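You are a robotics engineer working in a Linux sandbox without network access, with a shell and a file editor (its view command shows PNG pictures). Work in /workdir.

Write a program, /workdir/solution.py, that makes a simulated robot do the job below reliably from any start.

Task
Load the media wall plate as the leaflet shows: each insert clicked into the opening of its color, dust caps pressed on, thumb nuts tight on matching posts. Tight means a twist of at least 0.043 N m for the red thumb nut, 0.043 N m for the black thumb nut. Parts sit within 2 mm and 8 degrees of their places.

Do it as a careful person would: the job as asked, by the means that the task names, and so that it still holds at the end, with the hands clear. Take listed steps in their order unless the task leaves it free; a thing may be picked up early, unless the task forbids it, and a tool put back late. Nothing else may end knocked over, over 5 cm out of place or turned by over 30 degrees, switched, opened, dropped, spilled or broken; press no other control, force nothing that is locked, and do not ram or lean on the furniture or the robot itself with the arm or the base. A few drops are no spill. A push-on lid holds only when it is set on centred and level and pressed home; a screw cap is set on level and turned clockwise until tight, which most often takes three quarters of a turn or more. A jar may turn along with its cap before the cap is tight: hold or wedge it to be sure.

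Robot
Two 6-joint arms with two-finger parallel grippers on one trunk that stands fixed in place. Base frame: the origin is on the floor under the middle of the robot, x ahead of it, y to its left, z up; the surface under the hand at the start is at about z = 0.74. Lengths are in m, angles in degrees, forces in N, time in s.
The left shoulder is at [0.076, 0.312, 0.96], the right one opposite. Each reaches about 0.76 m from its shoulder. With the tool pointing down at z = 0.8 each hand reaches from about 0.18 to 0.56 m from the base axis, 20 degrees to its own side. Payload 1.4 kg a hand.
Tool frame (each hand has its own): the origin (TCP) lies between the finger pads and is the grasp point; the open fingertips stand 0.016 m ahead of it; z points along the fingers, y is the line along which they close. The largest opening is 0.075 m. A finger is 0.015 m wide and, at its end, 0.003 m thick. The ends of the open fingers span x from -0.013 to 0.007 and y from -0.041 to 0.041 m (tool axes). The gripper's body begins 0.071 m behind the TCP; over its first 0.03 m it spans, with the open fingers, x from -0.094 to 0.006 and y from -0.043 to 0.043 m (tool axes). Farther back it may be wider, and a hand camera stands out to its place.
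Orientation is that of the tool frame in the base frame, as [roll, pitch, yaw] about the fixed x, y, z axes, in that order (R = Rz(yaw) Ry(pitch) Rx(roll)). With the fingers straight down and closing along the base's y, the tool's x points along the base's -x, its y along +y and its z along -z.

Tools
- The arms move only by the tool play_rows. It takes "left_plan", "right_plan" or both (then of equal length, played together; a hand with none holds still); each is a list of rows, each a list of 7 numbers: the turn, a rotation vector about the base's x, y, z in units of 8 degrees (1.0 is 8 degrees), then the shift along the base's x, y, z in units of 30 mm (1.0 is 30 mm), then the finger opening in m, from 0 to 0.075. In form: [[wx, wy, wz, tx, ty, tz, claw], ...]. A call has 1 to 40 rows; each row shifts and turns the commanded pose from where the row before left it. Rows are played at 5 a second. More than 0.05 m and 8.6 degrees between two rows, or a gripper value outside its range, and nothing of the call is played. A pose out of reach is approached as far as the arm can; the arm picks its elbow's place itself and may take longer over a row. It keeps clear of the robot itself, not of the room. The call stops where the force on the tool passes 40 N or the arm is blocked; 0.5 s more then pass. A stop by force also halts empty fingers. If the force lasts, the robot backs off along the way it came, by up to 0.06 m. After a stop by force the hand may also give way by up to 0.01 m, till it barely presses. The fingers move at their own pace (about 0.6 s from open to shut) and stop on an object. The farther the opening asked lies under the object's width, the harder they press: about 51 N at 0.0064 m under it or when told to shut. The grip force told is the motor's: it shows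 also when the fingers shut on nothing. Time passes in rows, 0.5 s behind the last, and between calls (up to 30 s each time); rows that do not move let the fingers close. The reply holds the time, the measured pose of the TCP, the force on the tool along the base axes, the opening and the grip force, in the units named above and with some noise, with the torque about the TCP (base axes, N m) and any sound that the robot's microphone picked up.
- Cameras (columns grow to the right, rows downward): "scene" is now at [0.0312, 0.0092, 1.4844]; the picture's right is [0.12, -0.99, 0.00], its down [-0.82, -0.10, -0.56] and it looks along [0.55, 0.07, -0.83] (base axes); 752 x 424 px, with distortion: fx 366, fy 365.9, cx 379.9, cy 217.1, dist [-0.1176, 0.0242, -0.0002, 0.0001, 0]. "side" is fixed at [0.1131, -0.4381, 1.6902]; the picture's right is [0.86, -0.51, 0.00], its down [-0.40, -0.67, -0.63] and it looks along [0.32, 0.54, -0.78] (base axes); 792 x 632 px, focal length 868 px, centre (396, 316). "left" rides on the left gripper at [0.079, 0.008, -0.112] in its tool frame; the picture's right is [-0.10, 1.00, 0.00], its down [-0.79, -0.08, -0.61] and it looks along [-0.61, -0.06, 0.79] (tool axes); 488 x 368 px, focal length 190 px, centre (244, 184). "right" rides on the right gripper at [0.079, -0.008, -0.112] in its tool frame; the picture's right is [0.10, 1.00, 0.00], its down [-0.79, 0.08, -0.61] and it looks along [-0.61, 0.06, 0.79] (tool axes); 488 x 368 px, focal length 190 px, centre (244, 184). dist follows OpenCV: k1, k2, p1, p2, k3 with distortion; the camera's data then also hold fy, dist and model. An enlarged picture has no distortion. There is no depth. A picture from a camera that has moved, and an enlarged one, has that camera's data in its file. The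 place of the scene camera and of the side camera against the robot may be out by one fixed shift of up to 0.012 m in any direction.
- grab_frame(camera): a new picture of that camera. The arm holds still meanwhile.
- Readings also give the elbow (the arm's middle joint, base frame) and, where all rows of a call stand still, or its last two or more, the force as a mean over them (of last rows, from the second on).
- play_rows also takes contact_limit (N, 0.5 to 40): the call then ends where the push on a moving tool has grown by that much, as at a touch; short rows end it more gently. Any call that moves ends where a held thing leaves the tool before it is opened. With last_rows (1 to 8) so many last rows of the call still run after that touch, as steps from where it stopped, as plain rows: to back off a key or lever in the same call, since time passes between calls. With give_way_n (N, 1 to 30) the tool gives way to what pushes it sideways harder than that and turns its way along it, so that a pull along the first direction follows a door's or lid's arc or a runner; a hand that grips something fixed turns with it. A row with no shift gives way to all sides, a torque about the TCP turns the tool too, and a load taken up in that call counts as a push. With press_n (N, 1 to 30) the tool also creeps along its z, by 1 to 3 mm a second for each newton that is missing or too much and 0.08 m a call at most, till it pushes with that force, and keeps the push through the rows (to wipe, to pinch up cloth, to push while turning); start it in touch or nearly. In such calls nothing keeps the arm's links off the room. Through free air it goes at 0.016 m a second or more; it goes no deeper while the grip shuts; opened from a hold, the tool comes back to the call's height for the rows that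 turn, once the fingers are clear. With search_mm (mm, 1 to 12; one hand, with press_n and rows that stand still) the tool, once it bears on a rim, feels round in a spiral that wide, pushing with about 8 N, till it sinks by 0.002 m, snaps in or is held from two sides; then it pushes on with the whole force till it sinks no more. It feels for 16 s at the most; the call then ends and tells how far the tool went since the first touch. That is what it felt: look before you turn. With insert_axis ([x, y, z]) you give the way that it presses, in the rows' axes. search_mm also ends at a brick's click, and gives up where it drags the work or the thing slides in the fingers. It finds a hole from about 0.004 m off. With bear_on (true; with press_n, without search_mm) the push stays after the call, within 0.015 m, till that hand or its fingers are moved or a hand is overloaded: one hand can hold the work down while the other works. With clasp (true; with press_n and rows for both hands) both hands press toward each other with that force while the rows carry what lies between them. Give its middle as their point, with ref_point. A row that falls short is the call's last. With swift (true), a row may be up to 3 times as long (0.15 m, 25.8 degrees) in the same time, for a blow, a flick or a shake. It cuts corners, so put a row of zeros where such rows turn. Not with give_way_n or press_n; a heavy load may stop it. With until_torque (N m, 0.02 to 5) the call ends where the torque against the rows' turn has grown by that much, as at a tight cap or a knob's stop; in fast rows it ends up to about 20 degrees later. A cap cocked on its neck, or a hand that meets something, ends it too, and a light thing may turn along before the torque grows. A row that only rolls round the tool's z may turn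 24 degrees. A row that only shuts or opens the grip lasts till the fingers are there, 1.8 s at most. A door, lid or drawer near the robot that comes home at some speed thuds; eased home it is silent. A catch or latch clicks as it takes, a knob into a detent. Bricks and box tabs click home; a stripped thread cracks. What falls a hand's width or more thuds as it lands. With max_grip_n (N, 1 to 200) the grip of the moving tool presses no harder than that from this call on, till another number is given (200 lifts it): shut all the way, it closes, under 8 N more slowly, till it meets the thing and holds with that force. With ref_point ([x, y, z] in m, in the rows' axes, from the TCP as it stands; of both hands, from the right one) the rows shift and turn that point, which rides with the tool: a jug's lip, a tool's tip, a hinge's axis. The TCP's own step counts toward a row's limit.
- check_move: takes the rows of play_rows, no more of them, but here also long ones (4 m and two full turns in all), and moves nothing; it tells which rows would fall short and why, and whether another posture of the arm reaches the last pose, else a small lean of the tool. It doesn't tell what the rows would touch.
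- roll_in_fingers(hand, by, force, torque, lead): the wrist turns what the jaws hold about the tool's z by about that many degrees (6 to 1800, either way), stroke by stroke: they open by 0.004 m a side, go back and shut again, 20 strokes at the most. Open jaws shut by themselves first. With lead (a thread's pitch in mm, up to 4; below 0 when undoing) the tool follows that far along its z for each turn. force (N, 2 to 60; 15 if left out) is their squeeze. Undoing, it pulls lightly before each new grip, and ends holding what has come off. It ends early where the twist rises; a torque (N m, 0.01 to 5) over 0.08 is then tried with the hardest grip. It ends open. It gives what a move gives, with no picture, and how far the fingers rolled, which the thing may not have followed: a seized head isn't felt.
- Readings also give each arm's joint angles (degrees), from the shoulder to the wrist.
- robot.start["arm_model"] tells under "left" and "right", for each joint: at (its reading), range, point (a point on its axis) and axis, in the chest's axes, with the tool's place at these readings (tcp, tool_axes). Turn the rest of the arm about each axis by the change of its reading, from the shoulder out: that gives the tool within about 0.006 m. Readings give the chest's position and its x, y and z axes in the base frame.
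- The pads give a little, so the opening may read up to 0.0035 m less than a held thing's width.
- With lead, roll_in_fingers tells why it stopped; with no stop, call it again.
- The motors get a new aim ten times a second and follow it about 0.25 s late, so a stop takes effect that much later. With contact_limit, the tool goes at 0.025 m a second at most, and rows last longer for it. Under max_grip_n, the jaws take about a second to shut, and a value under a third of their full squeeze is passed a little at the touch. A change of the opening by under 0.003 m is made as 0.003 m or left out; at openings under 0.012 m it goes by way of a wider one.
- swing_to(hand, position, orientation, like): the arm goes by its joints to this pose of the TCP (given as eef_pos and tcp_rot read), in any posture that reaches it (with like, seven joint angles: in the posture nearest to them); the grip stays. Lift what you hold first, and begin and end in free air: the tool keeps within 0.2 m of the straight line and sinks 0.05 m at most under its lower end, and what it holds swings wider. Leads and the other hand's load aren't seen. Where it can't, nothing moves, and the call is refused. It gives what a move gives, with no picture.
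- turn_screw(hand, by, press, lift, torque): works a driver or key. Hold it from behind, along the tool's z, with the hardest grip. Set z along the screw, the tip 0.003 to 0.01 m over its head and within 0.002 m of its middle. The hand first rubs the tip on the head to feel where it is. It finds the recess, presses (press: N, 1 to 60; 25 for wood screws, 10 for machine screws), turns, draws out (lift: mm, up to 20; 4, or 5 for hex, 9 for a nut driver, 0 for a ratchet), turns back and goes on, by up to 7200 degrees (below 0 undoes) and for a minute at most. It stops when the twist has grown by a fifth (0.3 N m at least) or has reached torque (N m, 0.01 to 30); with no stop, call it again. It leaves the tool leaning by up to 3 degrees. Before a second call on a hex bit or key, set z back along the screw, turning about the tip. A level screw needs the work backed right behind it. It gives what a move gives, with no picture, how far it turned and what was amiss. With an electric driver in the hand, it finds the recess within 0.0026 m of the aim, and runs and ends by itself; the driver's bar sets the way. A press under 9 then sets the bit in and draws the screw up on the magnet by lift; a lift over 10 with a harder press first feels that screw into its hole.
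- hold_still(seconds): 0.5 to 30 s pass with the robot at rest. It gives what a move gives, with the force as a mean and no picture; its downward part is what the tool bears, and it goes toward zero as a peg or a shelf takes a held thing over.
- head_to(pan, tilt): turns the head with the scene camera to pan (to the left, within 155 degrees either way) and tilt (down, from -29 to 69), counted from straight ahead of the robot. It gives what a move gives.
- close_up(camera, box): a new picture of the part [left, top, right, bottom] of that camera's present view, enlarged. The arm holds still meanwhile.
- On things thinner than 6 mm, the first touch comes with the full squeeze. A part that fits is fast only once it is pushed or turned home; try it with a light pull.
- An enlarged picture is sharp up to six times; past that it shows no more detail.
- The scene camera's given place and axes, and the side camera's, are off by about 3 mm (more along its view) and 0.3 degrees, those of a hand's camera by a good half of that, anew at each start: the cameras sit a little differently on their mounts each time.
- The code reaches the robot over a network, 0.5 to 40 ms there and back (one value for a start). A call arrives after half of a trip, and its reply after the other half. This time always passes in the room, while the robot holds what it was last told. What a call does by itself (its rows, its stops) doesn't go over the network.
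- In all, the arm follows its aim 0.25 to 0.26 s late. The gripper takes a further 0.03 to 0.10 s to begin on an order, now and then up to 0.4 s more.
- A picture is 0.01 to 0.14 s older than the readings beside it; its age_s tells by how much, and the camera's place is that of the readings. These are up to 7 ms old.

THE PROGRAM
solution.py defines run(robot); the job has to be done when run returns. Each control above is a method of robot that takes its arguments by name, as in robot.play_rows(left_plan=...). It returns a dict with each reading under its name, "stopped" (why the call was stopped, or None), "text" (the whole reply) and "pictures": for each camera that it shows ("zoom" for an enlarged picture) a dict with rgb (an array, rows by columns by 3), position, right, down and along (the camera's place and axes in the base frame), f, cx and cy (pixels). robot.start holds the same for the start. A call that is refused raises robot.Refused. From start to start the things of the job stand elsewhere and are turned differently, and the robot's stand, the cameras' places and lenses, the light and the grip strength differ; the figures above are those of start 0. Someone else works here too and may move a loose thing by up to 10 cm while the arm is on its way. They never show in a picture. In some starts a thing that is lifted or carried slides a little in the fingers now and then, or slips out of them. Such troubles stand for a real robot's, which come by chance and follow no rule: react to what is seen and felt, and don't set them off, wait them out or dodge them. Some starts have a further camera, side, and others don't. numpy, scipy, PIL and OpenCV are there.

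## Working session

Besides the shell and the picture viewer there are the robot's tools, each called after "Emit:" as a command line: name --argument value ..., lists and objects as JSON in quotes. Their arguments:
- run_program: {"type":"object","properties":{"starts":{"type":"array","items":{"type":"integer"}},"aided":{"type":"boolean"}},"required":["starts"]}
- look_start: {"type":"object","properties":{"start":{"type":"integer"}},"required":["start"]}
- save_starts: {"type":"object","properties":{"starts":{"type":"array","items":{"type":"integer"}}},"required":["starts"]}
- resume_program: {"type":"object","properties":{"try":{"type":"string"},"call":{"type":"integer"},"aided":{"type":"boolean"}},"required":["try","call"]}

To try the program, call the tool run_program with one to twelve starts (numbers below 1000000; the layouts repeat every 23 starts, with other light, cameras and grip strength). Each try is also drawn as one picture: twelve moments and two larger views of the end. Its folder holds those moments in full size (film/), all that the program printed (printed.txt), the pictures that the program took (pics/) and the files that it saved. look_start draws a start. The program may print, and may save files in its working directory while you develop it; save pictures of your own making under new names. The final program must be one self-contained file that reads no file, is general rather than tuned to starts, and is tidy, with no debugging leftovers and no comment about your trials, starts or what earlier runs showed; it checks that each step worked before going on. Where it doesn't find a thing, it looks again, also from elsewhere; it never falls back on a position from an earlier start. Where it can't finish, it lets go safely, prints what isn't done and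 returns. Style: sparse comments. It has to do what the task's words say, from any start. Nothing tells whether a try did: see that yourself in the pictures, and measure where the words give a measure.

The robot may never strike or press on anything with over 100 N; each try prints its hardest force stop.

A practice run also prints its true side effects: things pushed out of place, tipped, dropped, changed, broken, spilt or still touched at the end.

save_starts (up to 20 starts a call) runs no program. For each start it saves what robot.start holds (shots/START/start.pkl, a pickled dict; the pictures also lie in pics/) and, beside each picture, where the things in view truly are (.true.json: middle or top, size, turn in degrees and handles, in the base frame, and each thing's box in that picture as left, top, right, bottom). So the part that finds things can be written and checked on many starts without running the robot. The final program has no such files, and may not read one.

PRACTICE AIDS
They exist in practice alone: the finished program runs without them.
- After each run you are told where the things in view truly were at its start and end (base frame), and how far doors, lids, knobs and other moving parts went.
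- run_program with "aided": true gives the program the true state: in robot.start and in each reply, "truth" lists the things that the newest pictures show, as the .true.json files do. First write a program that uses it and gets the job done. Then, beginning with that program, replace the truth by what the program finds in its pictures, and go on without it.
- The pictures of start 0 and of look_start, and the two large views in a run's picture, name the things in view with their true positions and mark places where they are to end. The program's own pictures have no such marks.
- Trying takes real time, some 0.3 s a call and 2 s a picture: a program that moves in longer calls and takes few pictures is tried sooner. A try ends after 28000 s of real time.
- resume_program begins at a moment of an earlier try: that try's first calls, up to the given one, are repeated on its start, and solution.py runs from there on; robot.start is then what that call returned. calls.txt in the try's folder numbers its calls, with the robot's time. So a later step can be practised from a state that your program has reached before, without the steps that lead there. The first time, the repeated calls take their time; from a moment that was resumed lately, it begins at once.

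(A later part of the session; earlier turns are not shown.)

```bash
cd /workdir && cat src/e_arm.py src/f_world.py
```

```text
# ---------------------------------------------------------------- arms

STIFFNESS = np.array([80, 80, 80, 10, 10, 10.0])
OPEN = 0.075
STEPS = []


def gap_of(A, B):
    """Turn (degrees) and shift (mm) from A to B, in A's axes."""
    D = inv(A) @ B
    return np.r_[np.degrees(rotvec(D[:3, :3])), 1000 * D[:3, 3]]


class Arm:
    """One arm, driven in joint angles so that friction and softness can be allowed for."""

    def __init__(self, robot, hand):
        self.robot, self.hand, self.side = robot, hand, side_of(hand)
        self.take(robot.hold_still(seconds=0.5))
        self.aim, self.claw, self.in_step = self.q, self.gap, False
        self.lens = robot.grab_frame(camera=hand)['pictures'][hand]
        self.mount = self.rated_mount = inv(self.read_pose) @ camera_of(self.lens)
        self.offsets, self.base, self.sightings = np.zeros(6), np.zeros(3), []
        self.lag = np.array([[0.4, 1.4, 1, 1, 1, 0.7], [-0.4, -1.4, -1, -1, -1, -0.7]])

    def take(self, reply):
        h, self.reply = self.hand, reply
        R = Rotation.from_euler('xyz', reply[h + '_tcp_rot'], degrees=True).as_matrix()
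        self.read_pose = pose(R, reply[h + '_eef_pos'])
        self.q = solve_arm(h, self.read_pose)[0]
        self.gap = reply[h + '_finger_gap']
        self.force = np.array(reply.get(h + '_mean force', reply[h + '_ft_force']))
        self.torque = np.array(reply[h + '_torque'])

    def tool(self, q=None):
        return shifted(arm_frames(self.hand, (self.q if q is None else q) + self.offsets)[1], self.base)

    def camera(self):
        return self.tool() @ self.mount

    def solve(self, T):
        T = np.array(T)
        T[..., :3, 3] -= self.base
        q, reach, _ = solve_arm(self.hand, T)
        q = q - self.offsets
        return q, reach, np.minimum(q - LOW, HIGH - q).min(-1)

    def joints(self, T):
        return self.solve(T)[0]

    def jacobian(self, q, point):
        """Shift of a point that rides with the tool, and the tool's turn, for each radian of each joint."""
        T = self.tool(q)
        moved = [self.tool(q + d) @ inv(T) for d in np.eye(6) * 0.01]
        return np.array([np.r_[apply(D, point) - point, rotvec(D[:3, :3])] for D in moved]).T / np.radians(0.01)

    def look(self, point, width):
        return View(zoom(self.robot, self.hand, self.lens, self.camera(), point, width), self.camera())

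    def swing(self, q):
        T = arm_frames(self.hand, q)[1]
        turn = Rotation.from_matrix(T[:3, :3]).as_euler('xyz', degrees=True)
        self.robot.swing_to(hand=self.hand, position=T[:3, 3].tolist(), orientation=turn.tolist(), like=np.insert(q, 2, 0).tolist())
        self.aim, self.in_step = q, True
        self.play([q] * 2)

    def play(self, aims, **options):
        """Send the motors through these joint angles. Tells whether all of it was played."""
        path, pace = [self.aim], 3 if options.get('swift') else 1
        for q in aims:
            A, B, last = arm_frames(self.hand, path[-1])[1], arm_frames(self.hand, q)[1], path[-1]
            n = 1 + int(max(np.linalg.norm(B[:3, 3] - A[:3, 3]) / 0.04, angle(B @ inv(A)) / 7, np.abs(q - last).max() / 9) / pace)
            path += [last + (q - last) * (i + 1) / n for i in range(n)]
        poses = [arm_frames(self.hand, q)[1] for q in path]
        rows = [[*(np.degrees(rotvec(B[:3, :3] @ A[:3, :3].T)) / 8).tolist(), *((B[:3, 3] - A[:3, 3]) / 0.03).tolist(), float(self.claw)]
                for A, B in zip(poses, poses[1:])]
        for i in range(0, len(rows), 40):
            self.take(self.robot.play_rows(**{self.hand + '_plan': rows[i:i + 40]}, **options))
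            if self.reply['stopped']:
                self.aim, self.in_step = self.q, False
                return False
        self.aim = path[-1]
        return True

    def follow(self, path, load=0.0, still=1, learn=True):
        """Bring the joints along this path; each motor's aim leads by what its friction takes."""
        before, last, lead, aims = self.q, self.q, self.lag.mean(0), []
        for q in path:
            moving = np.abs(q - last) > 0.04
            lead = np.where(moving, np.where(q > last, self.lag[0], self.lag[1]), lead)
            last = np.where(moving, q, last)
            aims.append(q + lead + load)
        done = self.play(aims + aims[-1:] * still)
        if done and learn:
            for way, sign in enumerate((1, -1)):
                moved = (lead == self.lag[way]) & (np.abs(self.q - before) > 0.6)
                seen = np.clip(self.aim - self.q, self.lag[way] - 0.6, self.lag[way] + 0.6)
                self.lag[way] += 0.5 * moved * (seen - self.lag[way])
        return done

    def line(self, T, step=0.012, **options):
        A = self.tool()
        n = 1 + int(max(np.linalg.norm(T[:3, 3] - A[:3, 3]) / step, angle(T @ inv(A)) / 5))
        return self.follow(self.joints([blend(A, T, (i + 1) / n) for i in range(n)]), **options)

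    def settle(self, T, point, within=0.0005, up=0.0015, turn=1.2, rounds=6):
        """Bring a point that rides with the tool to its place, taking up small errors in the wrist.

        An error in height is counted along the arc on which the shoulder would lower the point."""
        local, push = apply(inv(T), point), np.zeros(6)
        arc = self.jacobian(self.q, point)[:3, 1]
        weigh = np.diag(1 / np.r_[within, within, up, np.full(3, np.radians(turn))])
        weigh[:2, 2] = -arc[:2] / arc[2] / within
        for turn_number in range(rounds + 1):
            now = self.tool()
            error = weigh @ np.r_[point - apply(now, local), rotvec(T[:3, :3] @ now[:3, :3].T)]
            if np.abs(error).max() < 1 or turn_number == rounds:
                return np.abs(error).max() < 1
            J = weigh @ self.jacobian(self.q, apply(now, local)) * np.radians(1)
            choices = []
            for free in itertools.product((0, 1), repeat=6):
                free = np.array(free)
                step = np.linalg.solve((J * free).T @ (J * free) + 1e-3 * np.eye(6), (J * free).T @ error)
                scatter = (J * free * [0.15, 0.25, 0.25, 0.15, 0.15, 0.15]) ** 2
                choices.append((((error - J @ step) ** 2).sum() + 0.5 * scatter.sum() + 1e-3 * step @ step, step))
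            step = min(choices, key=lambda c: c[0])[1]
            before, aim = self.q, self.aim
            if not self.follow([self.q + step + np.where(push * step > 0, push, 0)] * 2, still=0, learn=False):
                return False
            STEPS.append((self.hand, before, aim, step, push, self.lag.copy(), self.aim, self.q))
            stuck = (np.abs(step) > 0.04) & (np.abs(self.q - before) < np.minimum(0.08, 0.4 * np.abs(step)))
            push = stuck * (np.where(push * step > 0, push, 0) + 0.15 * np.sign(step))

    def sink(self, depth, point, rows=3):
        """Lower a point by the shoulder alone, so that the other joints stay where they were set."""
        step = np.degrees(-depth / self.jacobian(self.q, point)[2, 1]) * np.eye(6)[1]
        return self.follow([self.q + step * (i + 1) / rows for i in range(rows)], learn=False)

    def load(self, q, point, force, torque=(0, 0, 0)):
        """How far the motors' aims must lead for the tool to bear on a point with this force."""
        return np.degrees(self.jacobian(q, point).T @ np.r_[force, torque] / STIFFNESS)

    def grip(self, opening, force=None):
        self.claw = float(np.clip(opening, 0, OPEN))
        self.play([self.aim] * 3, **({'max_grip_n': force} if force else {}))

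    def calibrate(self, camera):
        """Refit the joints' offsets, given one more true pose of the hand's camera."""
        self.sightings.append((self.q, camera))

        def mount(x):
            return self.rated_mount @ twist(np.r_[np.radians(x[9:12]), x[12:] / 1000])

        def misfit(x):
            gaps = [gap_of(shifted(arm_frames(self.hand, q + x[:6])[1], x[6:9] / 1000) @ mount(x), C) for q, C in self.sightings]
            return np.r_[np.ravel(np.array(gaps) * [4, 4, 4, 1, 1, 1]), x / np.repeat([2, 2, 5, 0.15, 0.3], 3)]

        x = least_squares(misfit, np.zeros(15)).x
        self.offsets, self.base, self.mount = x[:6], x[6:9] / 1000, mount(x)


# ---------------------------------------------------------------- what lies where

LEVELS = (TABLE, TABLE + 0.009, BOARD_TOP, RACK_TOP, PLATE_TOP)
UPRIGHT, UPSIDE_DOWN, ON_X, ON_Y = np.eye(3), rot(X, 180), rot(Y, -90), rot(X, 90)


def best_view(views, point):
    return max(views, key=lambda v: min(*v.project(point), *(v.size - v.project(point))))


class Part:
    """A loose part. home gives the thing that it goes on and its seat there."""

    def __init__(self, kind, paint, model, home):
        self.kind, self.paint, self.model, self.home = kind, paint, model, home
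        self.name = kind if kind == 'dust cap' else f'{paint} {kind}'
        self.is_nut, self.is_cap = kind == 'thumb nut', kind == 'dust cap'
        self.is_insert = not (self.is_nut or self.is_cap)
        self.has_rods = any(s.paint == 'brass' for s in model.solids)
        self.rests = [ON_X] + [ON_Y] * (not self.is_nut) + [UPRIGHT, UPSIDE_DOWN] * (not self.has_rods)
        self.pose, self.seated, self.last_seen, self.not_at = None, False, None, []

    def middle(self, T=None):
        return apply(self.pose if T is None else T, self.model.middle)

    def resting(self, R, x, y, level):
        """The pose in which the part's middle is over x, y and its lowest point on the level."""
        x, y = np.array([x, y]) - (R @ self.model.middle)[:2]
        return pose(R, (x, y, level - (self.model.points @ R[2]).min()))

    def turns(self, rest, step=15):
        span = 360 if abs(rest[2, 2]) < 0.5 else step if self.is_nut else 180
        return [rot(Z, yaw) @ rest for yaw in range(0, span, step)]


class World:
    def __init__(self):
        self.holder_model, self.board_model, self.leaflet_model = holder_model(), board_model(), leaflet_model()
        self.holder, self.boards, self.leaflet, self.parts = None, [], None, []

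    def fixtures(self):
        placed = [(self.holder_model, self.holder), (self.leaflet_model, self.leaflet), *((self.board_model, T) for T in self.boards)]
        return [(model, T) for model, T in placed if T is not None]

    def loose(self, but=None):
        return [(p.model, p.pose) for p in self.parts if p is not but and p.pose is not None]

    def others(self, but=None):
        return self.fixtures() + self.loose(but)

    def seat(self, part):
        base, place = part.home
        return (self.holder if base is None else self.seat(base)) @ place

    def scan(self, view, model, z, xs, count):
        """The best places in the overview for a large thing whose long side faces the robot."""
        slider, found, fits = Slider(view.coarse(2), 2, 0.085 * view.scale((0.5, 0, z))), [], []
        for x, y, yaw in itertools.product(xs, np.arange(-0.42, 0.5, 0.15), range(-130, -49, 5)):
            T = pose(rot(Z, yaw), (x, y, z))
            layer, uv, weight = view.edge_terms(model, T)
            total, shift = slider.best(layer, uv, weight)
            found.append((total / len(model.at), pose(T[:3, :3], view.on_level(view.project(T[:3, 3]) + shift, z))))
        for _, T in sorted(found, key=lambda f: -f[0]):
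            if len(fits) < count + 2 and all(np.linalg.norm(T[:3, 3] - H[:3, 3]) > 0.02 for _, H in fits):
                for width in (6, 4):
                    T = fit([view], model, T, spread_of((0.1, 0.1, 4), np.array([8, 8, 0.5])), (), width)
                fits.append((view.agreement(model, T), T))
        chosen = []
        for score, T in sorted(fits, key=lambda f: -f[0]):
            if score > 0.33 and all(np.linalg.norm(T[:3, 3] - H[:3, 3]) > 0.1 for H in chosen):
                chosen.append(T)
        return chosen[:count]

    def white(self, view, holder):
        """What a white top face looks like in this view, judged by the plate."""
        points = [(x, y, 0) for x in (-0.068, -0.023, 0.023, 0.068) for y in (-0.02, 0, 0.02)]
        label = np.array([(x, np.sign(OPENINGS['grey'][1]) * 0.0386, 0) for x in (-0.006, 0, 0.006)])
        return np.float32(np.maximum(view.colour(apply(holder, points)) / [0.84, 0.81, 0.72], view.colour(apply(holder, label)) / [0.73, 0.76, 0.78]))

    def is_top(self, points):
        """Which of these points lie on a free top face."""
        below, above = (clearance(points + [0, 0, dz], self.fixtures()) for dz in (-0.002, 0.002))
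        return ((below < 0.001) | (points[..., 2] < TABLE + 0.001)) & (above > 0)

    def taken(self, view, part):
        """The pixels that other things account for."""
        marks = [apply(T, o) for model, T in self.fixtures() for o in model.outlines]
        solids = self.loose(part) + [(self.leaflet_model, self.leaflet)] * (self.leaflet is not None)
        mask = view.covered(marks + [apply(T, s.points) for model, T in solids for s in model.solids])
        if part.paint in ('black', 'grey'):
            plate, *rest = (apply(self.holder, s.points) for s in self.holder_model.solids)
            mask |= view.covered(rest) & ~view.covered([plate])
        return mask | view.traced(self.fixtures())

    def sockets(self, part):
        """The places made for the part: the racks' pockets and its own seat."""
        pockets = [T @ pose(None, (x, 0.033, 0.024)) for T in self.boards for x in (-0.05, 0, 0.05)] if part.is_insert else []
        ready = part.home[0] is None or part.home[0].seated
        return pockets + [shifted(self.seat(part), [0, 0, dz]) for dz in (0, 0.005) if ready]

    def blobs(self, view, part, count):
        """Where corners and colour hint at the part: points above the table, each with a rank."""
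        mm = view.scale(view.on_level(view.size / 2, TABLE)) / 1000
        free = ~self.taken(view, part)
        like = cv2.GaussianBlur(view.painted(part.paint) * free, (0, 0), 4 * mm)
        rank = view.corners(free, 4.5 * mm) * np.sqrt(np.minimum(like, 0.35))
        rank[view.covered([apply(self.holder, self.holder_model.points)])] *= 0.5
        v, u = np.nonzero((rank == cv2.dilate(rank, np.ones((int(22 * mm) | 1,) * 2, np.uint8))) & (rank > 0.01))
        points = view.on_level(np.c_[u, v], TABLE + 0.018)
        homes = np.array([T[:3, 3] for T in self.boards + [self.holder]] + [part.last_seen] * (part.last_seen is not None))
        away = np.linalg.norm(points[:, None] - homes, axis=2).min(1)
        rank = rank[v, u] * within(away, 0, 0.14, 0.15) * view.inside(np.c_[u, v], 6 * mm)
        return [(rank[i], points[i]) for i in np.argsort(-rank)[:count]]

    def guesses(self, view, part, point):
        """Ways in which the part may rest about this point's line of sight: kind of rest, turn, place and level."""
        ring = np.array([[np.cos(a), np.sin(a), 0] for a in np.arange(16) * np.pi / 8])
        for level in LEVELS:
            x, y, _ = view.on_level(view.project(point), level + 0.01)
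            if self.is_top(np.array([x, y, level]) + np.vstack([0.004 * ring, 0.014 * ring])).any():
                leans = [np.eye(3)]
                ledge = self.is_top(np.array([x, y, BOARD_TOP]) + 0.02 * ring)
                if level == TABLE and 0 < ledge.sum() < 12:
                    leans.append(rot(np.cross(ring[ledge].sum(0), Z), 20 if part.is_insert else 35))
                for (i, lean), (j, rest) in itertools.product(enumerate(leans), enumerate(part.rests)):
                    for R in part.turns(rest):
                        yield (i, j, level), lean @ R, (x, y), level

    def can_rest(self, part, T, level, leaning, slack):
        gap = clearance(apply(T, part.model.at[::3]), self.others(part)).min()
        under = np.array([*part.middle(T)[:2], level]) + slack * np.array([X, Y, -X, -Y])
        return gap > -slack and (gap < slack if leaning else self.is_top(under).any())

    def recognise(self, view, part, point, blind=(), reach=0.014, slack=0.003):
        """The poses that best explain the picture about this point, each with its evidence, the best first."""
        model, others = part.model, self.others(part) + list(blind)
        small, fine = view.crop(point, 0.11, 1700), view.crop(point, 0.11, 4500)
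        top = small.on_level(small.grid(2), TABLE + 0.021)
        seen = in_sight(top.reshape(-1, 3), view.eye, [o for o in self.fixtures() + list(blind)]).reshape(top.shape[:2])
        keys, taken = [(paint, lit) for paint in sorted(set(model.spot_paint)) for lit in (False, True)], self.taken(small, part)
        votes = np.array([cv2.blur(np.float32(small.vote(key, taken)), (2, 2))[::2, ::2] for key in keys])
        layers = np.concatenate([(small.coarse(2) - 0.15) * ~taken[::2, ::2], votes])
        sliders, kinds = [Slider(layers * mask, 2, reach * small.scale(point)) for mask in (seen, 1)], {}
        for kind, R, place, level in self.guesses(view, part, point):
            T = part.resting(R, *place, level)
            uv, paint, lit, area = small.surface(model, T)
            faces = 8 + 2 * np.searchsorted([k[0] for k in keys[::2]], paint) + lit, uv, area
            total, shift = sliders[level > BOARD_TOP].best(*map(np.concatenate, zip(small.edge_terms(model, T, most=90), faces)))
            middle = small.on_level(small.project(part.middle(T)) + shift, part.middle(T)[2])
            kinds.setdefault(kind, []).append((total, shifted(T, middle - part.middle(T)), kind))
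        starts = []
        for found in kinds.values():
            found.sort(key=lambda f: -f[0])
            starts += itertools.islice((f for f in found[:8] if self.can_rest(part, f[1], f[2][2], f[2][0], slack + 0.002)), 2)
        starts = [(T, *kind[::2]) for _, T, kind in sorted(starts, key=lambda f: -f[0])[:8]]
        starts += [(T, False, None) for T in self.sockets(part) if np.linalg.norm(fine.project(part.middle(T)) - fine.project(point)) < 0.02 * fine.scale(point)]
        results, taken = [], self.taken(fine, part)
        for T, leaning, level in starts:
            spread = spread_of((8, 8, 10) if leaning else (1.5, 1.5, 10), np.array([4, 4, 300 * slack])) if level else spread_of(3, 400 * slack)
            T = fit([fine], model, fit([small], model, T, spread, others, 4), spread, others, 4, T)
            if level is None or self.can_rest(part, T, level, leaning, slack):
                results.append((fine.evidence(model, T, others, taken) - 8 * leaning - 15 * (level not in (None, TABLE, BOARD_TOP)), T))
        return sorted(results, key=lambda r: -r[0])

    def in_socket(self, views, part, blind=()):
        others, found = self.others(part) + list(blind), [(0, None)]
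        for T in self.sockets(part):
            view = best_view(views, part.middle(T)).crop(part.middle(T), 0.07, 4500)
            T = fit([view], part.model, T, spread_of(2, 1.2), others, 4)
            found.append((view.evidence(part.model, T, others, self.taken(view, part)), T))
        return max(found, key=lambda f: f[0])

    def search(self, views, part, blind=()):
        """The evidence and pose of the best candidate for the part in these views."""
        found, tried = [self.in_socket(views, part, blind)], []
        for _, point in sorted((blob for view in views for blob in self.blobs(view, part, 8)), key=lambda b: -b[0]):
            if len(tried) < 8 and max(f[0] for f in found) < 80 and all(np.linalg.norm(point - p) > 0.012 for p in tried + part.not_at):
                tried.append(point)
                found += self.recognise(best_view(views, point), part, point, blind)[:1]
        return max(found, key=lambda f: f[0])

    def find_parts(self, views, parts):
        """Place these parts afresh; those that stand out best come first and account for their pixels."""
        for part in parts:
            part.pose = None
        for part in parts:
            evidence, T = self.in_socket(views, part)
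            part.pose = T if evidence > 35 else None
        for part in sorted(parts, key=lambda p: (p.paint == 'grey', not p.is_insert, not p.has_rods)):
            if part.pose is None:
                evidence, T = self.search(views, part)
                part.pose = T if evidence > 18 else None
```

```bash
cd /workdir && cat dev/u.py dev/t_survey.py dev/base1.py dev/base2.py
```

```text
import pickle, glob, json, sys, time
for f in sorted(glob.glob('/workdir/src/[a-i]_*.py')): exec(compile(open(f).read(), f, 'exec'))
np.set_printoptions(precision=3, suppress=True, linewidth=200)
def stack(ims, cols):
    H = max(i.shape[0] for i in ims); W = max(i.shape[1] for i in ims)
    ims = [cv2.copyMakeBorder(i, 0, H - i.shape[0] + 2, 0, W - i.shape[1] + 2, cv2.BORDER_CONSTANT) for i in ims]
    while len(ims) % cols: ims.append(np.zeros_like(ims[0]))
    return np.vstack([np.hstack(ims[i:i + cols]) for i in range(0, len(ims), cols)])
def draw(view, items, others=(), im=None):
    im = np.ascontiguousarray(view.rgb[..., ::-1]).copy() if im is None else im
    for model, T, col in items:
        for p in view.outline(model, T, [o for o in others if o[1] is not T])[1]:
            cv2.circle(im, tuple(np.round(p * 8).astype(int)), 4, col, -1, cv2.LINE_AA, 3)
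    return im
exec(open('/workdir/dev/u.py').read())
def make_parts():
    def opening(c): return None, pose(None, (*np.array(OPENINGS[c]) / 1000, 0))
    ins = {c: Part(k, c, m, opening(c)) for c, k, m in (('blue', 'data jack', jack_model('blue')), ('orange', 'data jack', jack_model('orange')), ('white', 'coax coupler', coax_model()), ('grey', 'video coupler', coupler_model()), ('red', 'speaker post', post_model('red')), ('black', 'speaker post', post_model('black')))}
    return list(ins.values()) + [Part('dust cap', 'white', cap_model(), (ins[c], pose(None, (0, 0, 0.014)))) for c in ('blue', 'orange')] + [Part('thumb nut', c, nut_model(c), (ins[c], pose(None, (0, 0, 0.014)))) for c in ('red', 'black')]
def setup(d):
    w = World(); over = d.get('over')
    tiles = [View(p, camera_of(p)) for p in d['tiles' if over else 'views']]
    if over: v = View(over, camera_of(over))
    else:
        p = d['lens']; K = np.array([[p['f'], 0, p['cx']], [0, p['fy'], p['cy']], [0, 0, 1.]]); K2 = np.array([[560, 0, 376], [0, 560, 260], [0, 0, 1.]])
        im = cv2.remap(p['rgb'], *cv2.initUndistortRectifyMap(K - [[0,0,.5],[0,0,.5],[0,0,0]], np.array(p['dist']), None, K2 - [[0,0,.5],[0,0,.5],[0,0,0]], (752, 424), cv2.CV_32FC1), cv2.INTER_CUBIC)
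        v = View({'rgb': im, 'f': 560, 'cx': 376, 'cy': 260}, camera_of(p))
    P = w.scan(v, w.holder_model, PLATE_TOP, (0.45, 0.6), 1)[0]
    near = [t for t in tiles if t.inside(t.project(apply(P, w.holder_model.at))).mean() > (0.3 if over else 0.15)]
    for k in (10, 4): P = fit(near, w.holder_model, P, spread_of((0.3, 0.3, 3), 15), (), k)
    dz = PLATE_TOP - P[2, 3]
    for t in tiles + [v]: t.camera = shifted(t.camera, [0, 0, dz])
    w.holder = pose(rot(Z, np.degrees(np.arctan2(P[1, 0], P[0, 0]))), P[:3, 3] + [0, 0, dz])
    w.boards = [fit(tiles, w.board_model, T, spread_of((0.1, 0.1, 2), np.array([4, 4, 0.5])), (), 6) for T in w.scan(v, w.board_model, BOARD_TOP, (0.45, 0.6), 2)]
    w.leaflet = (w.scan(v, w.leaflet_model, TABLE, (0.72,), 1) + [None])[0]
    white = w.white(v, w.holder)
    for t in tiles: t.white = white
    w.parts = make_parts()
    return w, tiles
if __name__ == '__main__':
  crops = []; saved = {}
  for f in sorted(glob.glob(f'runs/{sys.argv[1]}/data.pkl')):
    d = pickle.load(open(f, 'rb')); t0 = time.time(); w, tiles = setup(d)
    shift = w.holder[:3, 3] - [*[t for t in d['truth'] if 'holder' in t['name']][0]['centre'][:2], .78]
    line = []; w.find_parts(tiles, w.parts)
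    for part in w.parts:
        T = part.pose
        ts = [t for t in d['truth'] if t['name'] == part.name]
        if T is None: line.append('none'); crops.append(np.zeros((90, 110, 3), np.uint8)); continue
        c = part.middle() - shift; t = min(ts, key=lambda t: np.linalg.norm(c - t['centre'])) if ts else {'centre': c * 0, 'tilt': 0}
        e = np.linalg.norm(c - t['centre']) * 1000; dt = between(T[:3, 2], Z) - t['tilt']
        v = max(tiles, key=lambda v: min(*v.project(part.middle()), *(v.size - v.project(part.middle()))))
        cv = v.crop(part.middle(), .08, 4500); ev = cv.evidence(part.model, T, w.others(part), w.taken(cv, part))
        line.append('**%.0f[%.0f,%.0f]' % (ev, e, dt) if e > 4 or abs(dt) > 10 else '%.0f' % ev)
        crops.append(cv2.getRectSubPix(draw(v, [(part.model, T, (0, 255, 0))], w.others(part)), (110, 90), tuple(map(float, v.project(part.middle())))))
    print(f[14:16], '%.0fs' % (time.time() - t0), *line, flush=True)
    pickle.dump((w.holder, w.boards, w.leaflet, [p.pose for p in w.parts], shift), open(f.replace('data.pkl', 'found.pkl'), 'wb'))
  cv2.imwrite(sys.argv[2], cv2.resize(stack(crops, 10), None, fx=1.3, fy=1.3, interpolation=cv2.INTER_CUBIC))
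import pickle
np.set_printoptions(precision=2, suppress=True, linewidth=200)
OUT = open('out.txt', 'w')
def say(*a): print(*a, file=OUT, flush=True)
def draw(view, items, others=()):
    im = np.ascontiguousarray(view.rgb[..., ::-1]).copy()
    for model, T, col in items:
        for p in view.outline(model, T, others)[1]:
            cv2.circle(im, tuple(np.round(p * 8).astype(int)), 5, col, -1, cv2.LINE_AA, 3)
    return im
COUNT = [0]
def show(view, items, name, others=()):
    COUNT[0] += 1; cv2.imwrite(f'v{COUNT[0]:03d}_{name}.png', draw(view, [(m, T, (0, 255, 0)) for m, T in items], others))
def grasp_pose(p, yaw, tilt):
    return pose(rot(Z, yaw) @ DOWN @ rot(Y, -tilt), p)
def truth(reply, name):
    return [t for t in reply['truth'] if name in t['name']]
def extra(r):
    return [l for l in r['text'].split('\n') if not l.startswith(('left', 'right', 'chest', 'head'))]
HOLDER = holder_model()
def travel(arm, T):
    q = arm.joints(T); n = 1 + int(np.abs(q - arm.q).max() / 8)
    arm.follow([arm.q + (q - arm.q) * (i + 1) / n for i in range(n)], still=2)
def startup(robot, h, P):
    arm = Arm(robot, h); sd = arm.side
    arm.claw = OPEN; arm.swing(arm.joints(grasp_pose((0.33, 0.25 * sd, 0.95), 0, 0)))
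    v = arm.look(apply(arm.tool(), (0, 0, 0)), 0.135); W = finger_outline(75)
    fits = []
    for depth in (-3, 0, 3):
        sc, T = locate(v, W, arm.tool() @ pose(None, arm.mount[:3, 2] * depth / 1000), 16, spread_of(0.2, 2), turns=(0,), scales=(1,))
        fits.append((sc, T))
    sc, T = max(fits, key=lambda f: f[0]); e = apply(inv(arm.tool()), T[:3, 3]); say('fingers', h, round(sc, 2), e * 1000)
    arm.mount = arm.rated_mount = shifted(arm.mount, -e)
    for d, yaw, tilt in (((-0.08, 0.1, 0.16), -70, 10), ((-0.04, 0.05, 0.12), -20, 25), ((-0.08, 0.0, 0.13), 15, 20)):
        travel(arm, grasp_pose(P[:3, 3] + np.array(d) * [1, sd, 1], yaw * sd, tilt))
        v = arm.look(P[:3, 3], 0.29); sc, T = locate(v, HOLDER, P, 100, spread_of(5, 20))
        if sc > 0.4: arm.calibrate(P @ inv(T) @ v.camera)
    say('cal', arm.offsets, arm.base * 1000, 'lag', arm.lag.ravel())
    return arm
SCENE = []
def fit_near(arm, M, S, width, reach, spread, name, others=()):
    v = arm.look(apply(S, M.middle), width); sc, S2 = locate(v, M, S, reach, spread, others, turns=(0,), scales=(0.97, 1, 1.03) if reach > 40 else (1,)); show(v, [(M, S2)], name, others)
    say(name, round(sc, 2), gap_of(S, S2)); return S2
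def level(S, round_=None):
    return pose(rot(Z, np.degrees(np.arctan2(S[1, 0], S[0, 0]))) if round_ is None else round_[:3, :3], S[:3, 3])
def pick(arm, M, S, G, opening, force, round_=False):
    arm.claw = opening; back = -(S @ G)[:3, 2] * [1, 1, 0]
    travel(arm, shifted(S @ G, back * 0.03 + [0, 0, 0.09])); arm.line(shifted(S @ G, back * 0.015 + [0, 0, 0.03]))
    S = level(fit_near(arm, M, S, 0.09, 60, spread_of(2, 3), 'pre'), S if round_ else None)
    arm.line(shifted(S @ G, [0, 0, 0.004]), step=0.008); arm.settle(S @ G, S[:3, 3] + [0, 0, 0.01], 0.0008, 0.001, 1.5, 3); say('at', gap_of(S @ G, arm.tool()), arm.force)
    arm.grip(0, force); say('grip', arm.gap, arm.reply[arm.hand + '_grip_force'])
    H = inv(arm.tool()) @ S
    arm.line(shifted(arm.tool(), [0, 0, 0.025]), step=0.005); arm.line(shifted(arm.tool(), [0, 0, 0.04]))
    S2 = fit_near(arm, M, arm.tool() @ H, 0.06, 30, spread_of((3, 3, 0.1) if round_ else 3, 2), 'held')
    return inv(arm.tool()) @ S2
def align(arm, M, H, P, seat, nose, extra_things=()):
    """seat: pose in plate frame where the part's lowest point is about to enter"""
    travel(arm, shifted(P @ seat @ inv(H), [0, 0, 0.05])); arm.line(shifted(P @ seat @ inv(H), [0, 0, 0.008]), step=0.008)
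    for k in range(7):
        others = [(M, arm.tool() @ H)] + [(m, P @ T) for m, T in extra_things]
        v = arm.look((P @ seat)[:3, 3] - [0, 0, 0.01], 0.17); sc, P2 = locate(v, HOLDER, P, 24, spread_of(1, 3), others, turns=(0,), scales=(1,))
        if k == 1:
            sv = View(zoom(arm.robot, 'scene', SCENE[0], camera_of(SCENE[0]), P[:3, 3], 0.1), None); sv.camera = SCENE[1]
            hand = (hand_model(round(arm.gap * 1000)), arm.tool())
            sc2, P3 = locate(sv, HOLDER, P2, 24, spread_of(1, 3), others + [hand], turns=(0,), scales=(1,)); sv.camera = P2 @ inv(P3) @ sv.camera
            near = arm.look(apply(arm.tool() @ H, M.middle), 0.06); S = arm.tool() @ H
            S2 = fit([near, sv], M, S, spread_of((2, 2, 0.1), 2), [hand], 6); say('two views', round(sc2, 2), gap_of(S, S2), near.agreement(M, S2, [hand]), sv.agreement(M, S2, [hand]))
            u, w = sv.project(S[:3, 3]).astype(int); im = draw(sv, [(M, S2, (0, 255, 0)), (HOLDER, P2, (0, 0, 255))] + [(m, P2 @ T, (255, 0, 0)) for m, T in extra_things], [hand, (M, S2)])
            COUNT[0] += 1; cv2.imwrite(f'v{COUNT[0]:03d}_scene.png', cv2.resize(im[max(w - 92, 0):w + 92, max(u - 122, 0):u + 122], None, fx=2, fy=2)); show(near, [(M, S2)], 'near', [hand])
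            H[:] = inv(arm.tool()) @ S2
        P = P2; goal = P @ seat; point = apply(goal, nose); arc = arm.jacobian(arm.q, point)[:3, 1]; arc = arc / arc[2]
        e = apply(arm.tool() @ H, nose) - point; miss = (e - arc * e[2]) * 1000
        say('align', round(sc, 2), miss, round(e[2] * 1000, 1), gap_of(goal, arm.tool() @ H)[:3], arm.reply['t'])
        if k and np.abs(miss).max() < 0.5 and 0.001 < e[2] < 0.008: break
        up = arc * 0.004
        arm.settle(shifted(goal, up) @ inv(H), point + up, 0.0004, 0.003, 1.5, 4)
    show(v, [(HOLDER, P)] + others, 'hover')
    return P, e[2]
def press(arm, point, forces, goal, H):
    base, q0 = arm.aim, arm.q
    low = base + arm.load(q0, point, (0, 0, -4))
    arm.play([low] * 2); say('low', gap_of(goal, arm.tool() @ H), arm.force)
    for F in forces:
        top = base + arm.load(q0, point, (0, 0, -F))
        done = arm.play([(low + top) / 2, top, top, low, low], swift=True); say('pulse', F, done, gap_of(goal, arm.tool() @ H), arm.force, extra(arm.reply))
        if not done or 'heard' in arm.reply['text']: break
    arm.play([arm.q] * 2)
def insert(arm, name, M, hgt, lowest, P, tilt):
    t = truth(arm.robot.start, name)[0]; S = pose(rot(Z, t['yaw']), np.array(t['centre']) + [0, 0, lowest - hgt / 2])
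    G = grasp_pose((0, 0, 0.0118), 90, tilt) @ pose(None, (0, 0, -0.008))
    H = pick(arm, M, S, G, 0.034, 200)
    seat = pose(None, (*np.array(OPENINGS[name]) / 1000, 0))
    P, h = align(arm, M, H, P, shifted(seat, [0, 0, lowest]), (0, 0, -lowest)); goal = P @ seat
    if lowest > 0.01:
        arm.line(shifted(goal, [0, 0, 0.013]) @ inv(H), step=0.004, learn=False); say('rod in', gap_of(goal, arm.tool() @ H), arm.force)
        point = goal[:3, 3]; arc = arm.jacobian(arm.q, point)[:3, 1]; up = arc / arc[2] * 0.003
        arm.settle(shifted(goal, up + [0, 0, 0.009]) @ inv(H), point + up, 0.0005, 0.002, 1.5, 4); say('set', gap_of(goal, arm.tool() @ H), arm.force); h = gap_of(goal, arm.tool() @ H)[5] / 1000 - 0.009
    arm.sink(h + 0.006, goal[:3, 3]); say('sunk', gap_of(goal, arm.tool() @ H), arm.force)
    press(arm, goal[:3, 3] + [0, 0, 0.008], (9, 12, 15, 18, 21, 25, 30), goal, H)
    arm.grip(0.03); arm.line(shifted(arm.tool(), [0, 0, 0.06]), learn=False)
    if not arm.in_step: arm.swing(arm.q)
    say(truth(arm.robot.grab_frame(camera='scene'), name)); return seat
```

```bash
cd /workdir && cat dev/e8.py dev/e9.py dev/e11.py; ls runs | tail -30; ls start0/pics
```

```text
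def run(robot):
    try: job(robot)
    finally: pickle.dump(STEPS, open('steps.pkl', 'wb'))
def job(robot):
    t = truth(robot.start, 'holder')[0]; P = pose(rot(Z, t['yaw']), (*t['centre'][:2], 0.78))
    robot.head_to(pan=float(np.degrees(np.arctan2(P[1, 3], P[0, 3]))), tilt=55); SCENE.append(robot.grab_frame(camera='scene')['pictures']['scene'])
    z = zoom(robot, 'scene', SCENE[0], camera_of(SCENE[0]), P[:3, 3], 0.1); v = View(z, camera_of(z)); sc, T = locate(v, HOLDER, P, 60, spread_of(1, 10), turns=(0,), scales=(1,)); SCENE.append(P @ inv(T) @ v.camera); say('scene', sc, gap_of(P, T))
    if truth(robot.start, 'black speaker')[0]['tilt'] < 5:
        arm = startup(robot, 'right', P); post = post_model('black')
        seat = insert(arm, 'black', post, 0.047, 0.021, P, 38)
        M = nut_model('black'); t = truth(robot.start, 'black thumb')[0]; S = pose(None, np.array(t['centre']) - [0, 0, 0.008])
        G = grasp_pose((0, 0, 0.0125), 0, 38) @ pose(None, (0, 0, -0.008))
        H = pick(arm, M, S, G, 0.034, 10, True)
        top = seat @ pose(rot(Z, 90 + 65), (0, 0, 0.026))
        P2, h = align(arm, M, H, P, top, (0, 0, 0), [(post, seat)]); goal = P2 @ top; axis = goal[:3, 3]
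        arm.sink(h + 0.004, axis); say('sunk', gap_of(goal, arm.tool() @ H), arm.force, extra(arm.reply))
        v = arm.look(axis, 0.06); show(v, [], 'nut_on')
        for k in range(12):
            T0 = arm.tool() @ inv(H @ inv(H)); z = (T0 @ H)[2, 3]
            start = shifted(goal, [0, 0, z - axis[2]])
            path = [arm.joints(start @ pose(rot(Z, -a), (0, 0, 0)) @ inv(H)) for a in np.arange(5, 86, 5)]
            arm.follow([q + arm.load(q, axis, (0, 0, -3)) for q in path], learn=False)
            say('turned', k, gap_of(goal @ pose(rot(Z, -85)), arm.tool() @ H), arm.force, arm.torque, arm.gap, extra(arm.reply))
            v = arm.look(axis, 0.06); show(v, [], 'turned')
            if k == 0: arm.play([arm.q] * 2); arm.play([arm.aim + arm.load(arm.q, axis, (0, 0, 0))] * 2); say('eased', gap_of(goal @ pose(rot(Z, -85)), arm.tool() @ H), arm.force)
            arm.play([arm.q]); arm.grip(0.026)
            say(truth(robot.grab_frame(camera='scene'), 'black thumb'))
            arm.follow(path[::-2], learn=False); arm.settle(start @ inv(H), start[:3, 3], 0.001, 0.001, 2, 2); arm.grip(0, 10)
            if arm.gap < 0.01: break
        arm.grip(0.03); arm.line(shifted(arm.tool(), [0, 0, 0.06]))
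    else:
        arm = startup(robot, 'left', P); jack = jack_model('blue')
        seat = insert(arm, 'blue', jack, 0.031, 0.009, P, 38)
        insert(arm, 'orange', jack, 0.031, 0.009, P, 38)
        M = cap_model(); t = [t for t in truth(robot.start, 'cap') if t['tilt'] < 3][0]; yaw = (t['yaw'] + 90 + 105) % 180 - 105 - 90
        S = pose(rot(Z, yaw), np.array(t['centre']) - [0, 0, 0.006])
        G = grasp_pose((0, 0, 0.0115), 90, 38) @ pose(None, (0, 0, -0.008))
        H = pick(arm, M, S, G, 0.034, 15)
        top = shifted(seat, [0, 0, 0.022])
        P2, h = align(arm, M, H, P, top, (0, 0, 0), [(jack, seat)]); goal = P2 @ top
        arm.sink(h + 0.004, goal[:3, 3]); say('sunk', gap_of(goal, arm.tool() @ H), arm.force, extra(arm.reply))
        v = arm.look(goal[:3, 3], 0.06); show(v, [], 'cap_on')
        press(arm, goal[:3, 3] + [0, 0, 0.005], (6, 9, 12, 15, 18), goal, H)
        v = arm.look(goal[:3, 3], 0.06); show(v, [], 'cap_pressed')
        arm.grip(0.03); arm.line(shifted(arm.tool(), [0, 0, 0.06]), learn=False); show(arm.look(goal[:3, 3], 0.08), [], 'left')
        say(truth(robot.grab_frame(camera='scene'), 'cap'))
def run(robot):
    t = truth(robot.grab_frame(camera='scene'), 'holder')[0]; P = pose(rot(Z, t['yaw']), (*t['centre'][:2], 0.78))
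    arm = startup(robot, 'right', P); seat = P @ pose(None, (*np.array(OPENINGS['black']) / 1000, 0))
    def nut(): 
        t = truth(robot.grab_frame(camera='scene'), 'black thumb'); return (t[0]['centre'][2], t[0]['yaw']) if t else None
    z = nut()[0] - 0.008; yaws = np.linspace(80, -25, 16)
    def path(z): return arm.joints([grasp_pose((*seat[:2, 3], z + 0.0115), y, 40) @ pose(None, (0, 0, -0.008)) for y in yaws])
    arm.claw = 0.036; travel(arm, shifted(arm.tool(path(z)[0]), [0, 0, 0.05])); arm.line(arm.tool(path(z)[0]))
    for k, force in enumerate([10] * 19 + [6, 6, 15, 15, 25, 25, 200, 200]):
        qs = path(max(z - 0.00029 * k, 0.794)); axis = np.array([*seat[:2, 3], 0.805])
        arm.grip(0, force); gap = arm.gap
        arm.follow([q + arm.load(q, axis, (0, 0, -1)) for q in qs[1:]], learn=False)
        e = extra(arm.reply); ts = [arm.torque]; f = arm.force
        if k > 10:
            for i in range(3): arm.play([arm.aim]); ts.append(arm.torque)
        say(k, force, gap, arm.gap, arm.reply['right_grip_force'], f, np.array(ts)[:, 2], gap_of(arm.tool(qs[-1]), arm.tool()), e, end='') if 0 else say(k, force, gap, arm.gap, arm.reply['right_grip_force'], f, np.array(ts)[:, 2], gap_of(arm.tool(qs[-1]), arm.tool()), e[:1] + [x for x in e if 'heard' in x or 'stopped' in x])
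        arm.claw = 0.036; arm.play([arm.aim, arm.q])
        if k > 10 or k % 4 == 0: say('     ', nut())
        arm.follow(qs[-2::-1], learn=False, still=0)
    arm.line(shifted(arm.tool(), [0, 0, 0.06])); show(arm.look(seat[:3, 3], 0.06), [], 'end')
def run(robot):
    data = {}
    arms = {h: Arm(robot, h) for h in HANDS}
    for h, arm in arms.items():
        arm.claw = OPEN; arm.swing(arm.joints(grasp_pose((0.2, 0.47 * arm.side, 0.97), 50 * arm.side, 0)))
    robot.head_to(pan=0, tilt=55); r = robot.grab_frame(camera='scene'); lens = r['pictures']['scene']; data['lens'] = lens; data['truth'] = r['truth']
    data['over'] = zoom(robot, 'scene', lens, camera_of(lens), (0.62, 0.03, 0.76), 1.15)
    data['tiles'] = [zoom(robot, 'scene', lens, camera_of(lens), (x, y, 0.75), 0.4) for x in (0.58, 0.36) for y in (0.35, 0.03, -0.29)]
    data['hand'] = []
    H = np.array(truth(r, 'holder')[0]['centre'])
    for h, arm in arms.items():
        s = arm.side
        for p, yaw, tilt, width in ((H + [-0.04, 0.05 * s, 0.14], -20 * s, 25, 0.29), (H + [0, 0.23 * s, 0.1], 0, 15, 0.25), (H + [0.03, 0.22 * s, 0.09], -60 * s, 25, 0.25)):
            travel(arm, grasp_pose(p, yaw, tilt))
            c = arm.camera()[:3, 3]; line = arm.tool()[:3, 3] - c; at = H if width > 0.28 else c + line * (0.75 - c[2]) / line[2]
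            z = zoom(robot, h, arm.lens, arm.camera(), at, width); data['hand'].append((h, z, arm.tool(), robot.grab_frame(camera=h)['truth']))
        travel(arm, grasp_pose((0.3, 0.4 * s, 0.97), 20 * s, 0))
    pickle.dump(data, open('data.pkl', 'wb'))
012_start24
012_start5
013_start1
013_start24
014_start24
015_start24
016_start0
016_start10
016_start11
016_start12
016_start13
016_start3
016_start4
016_start5
016_start6
016_start7
016_start8
016_start9
017_start1
017_start14
017_start15
017_start16
017_start17
017_start18
017_start19
017_start2
017_start23
017_start28
017_start32
017_start35
000_left.json
000_left.png
000_right.json
000_right.png
000_scene.json
000_scene.png
000_side.json
000_side.png
```

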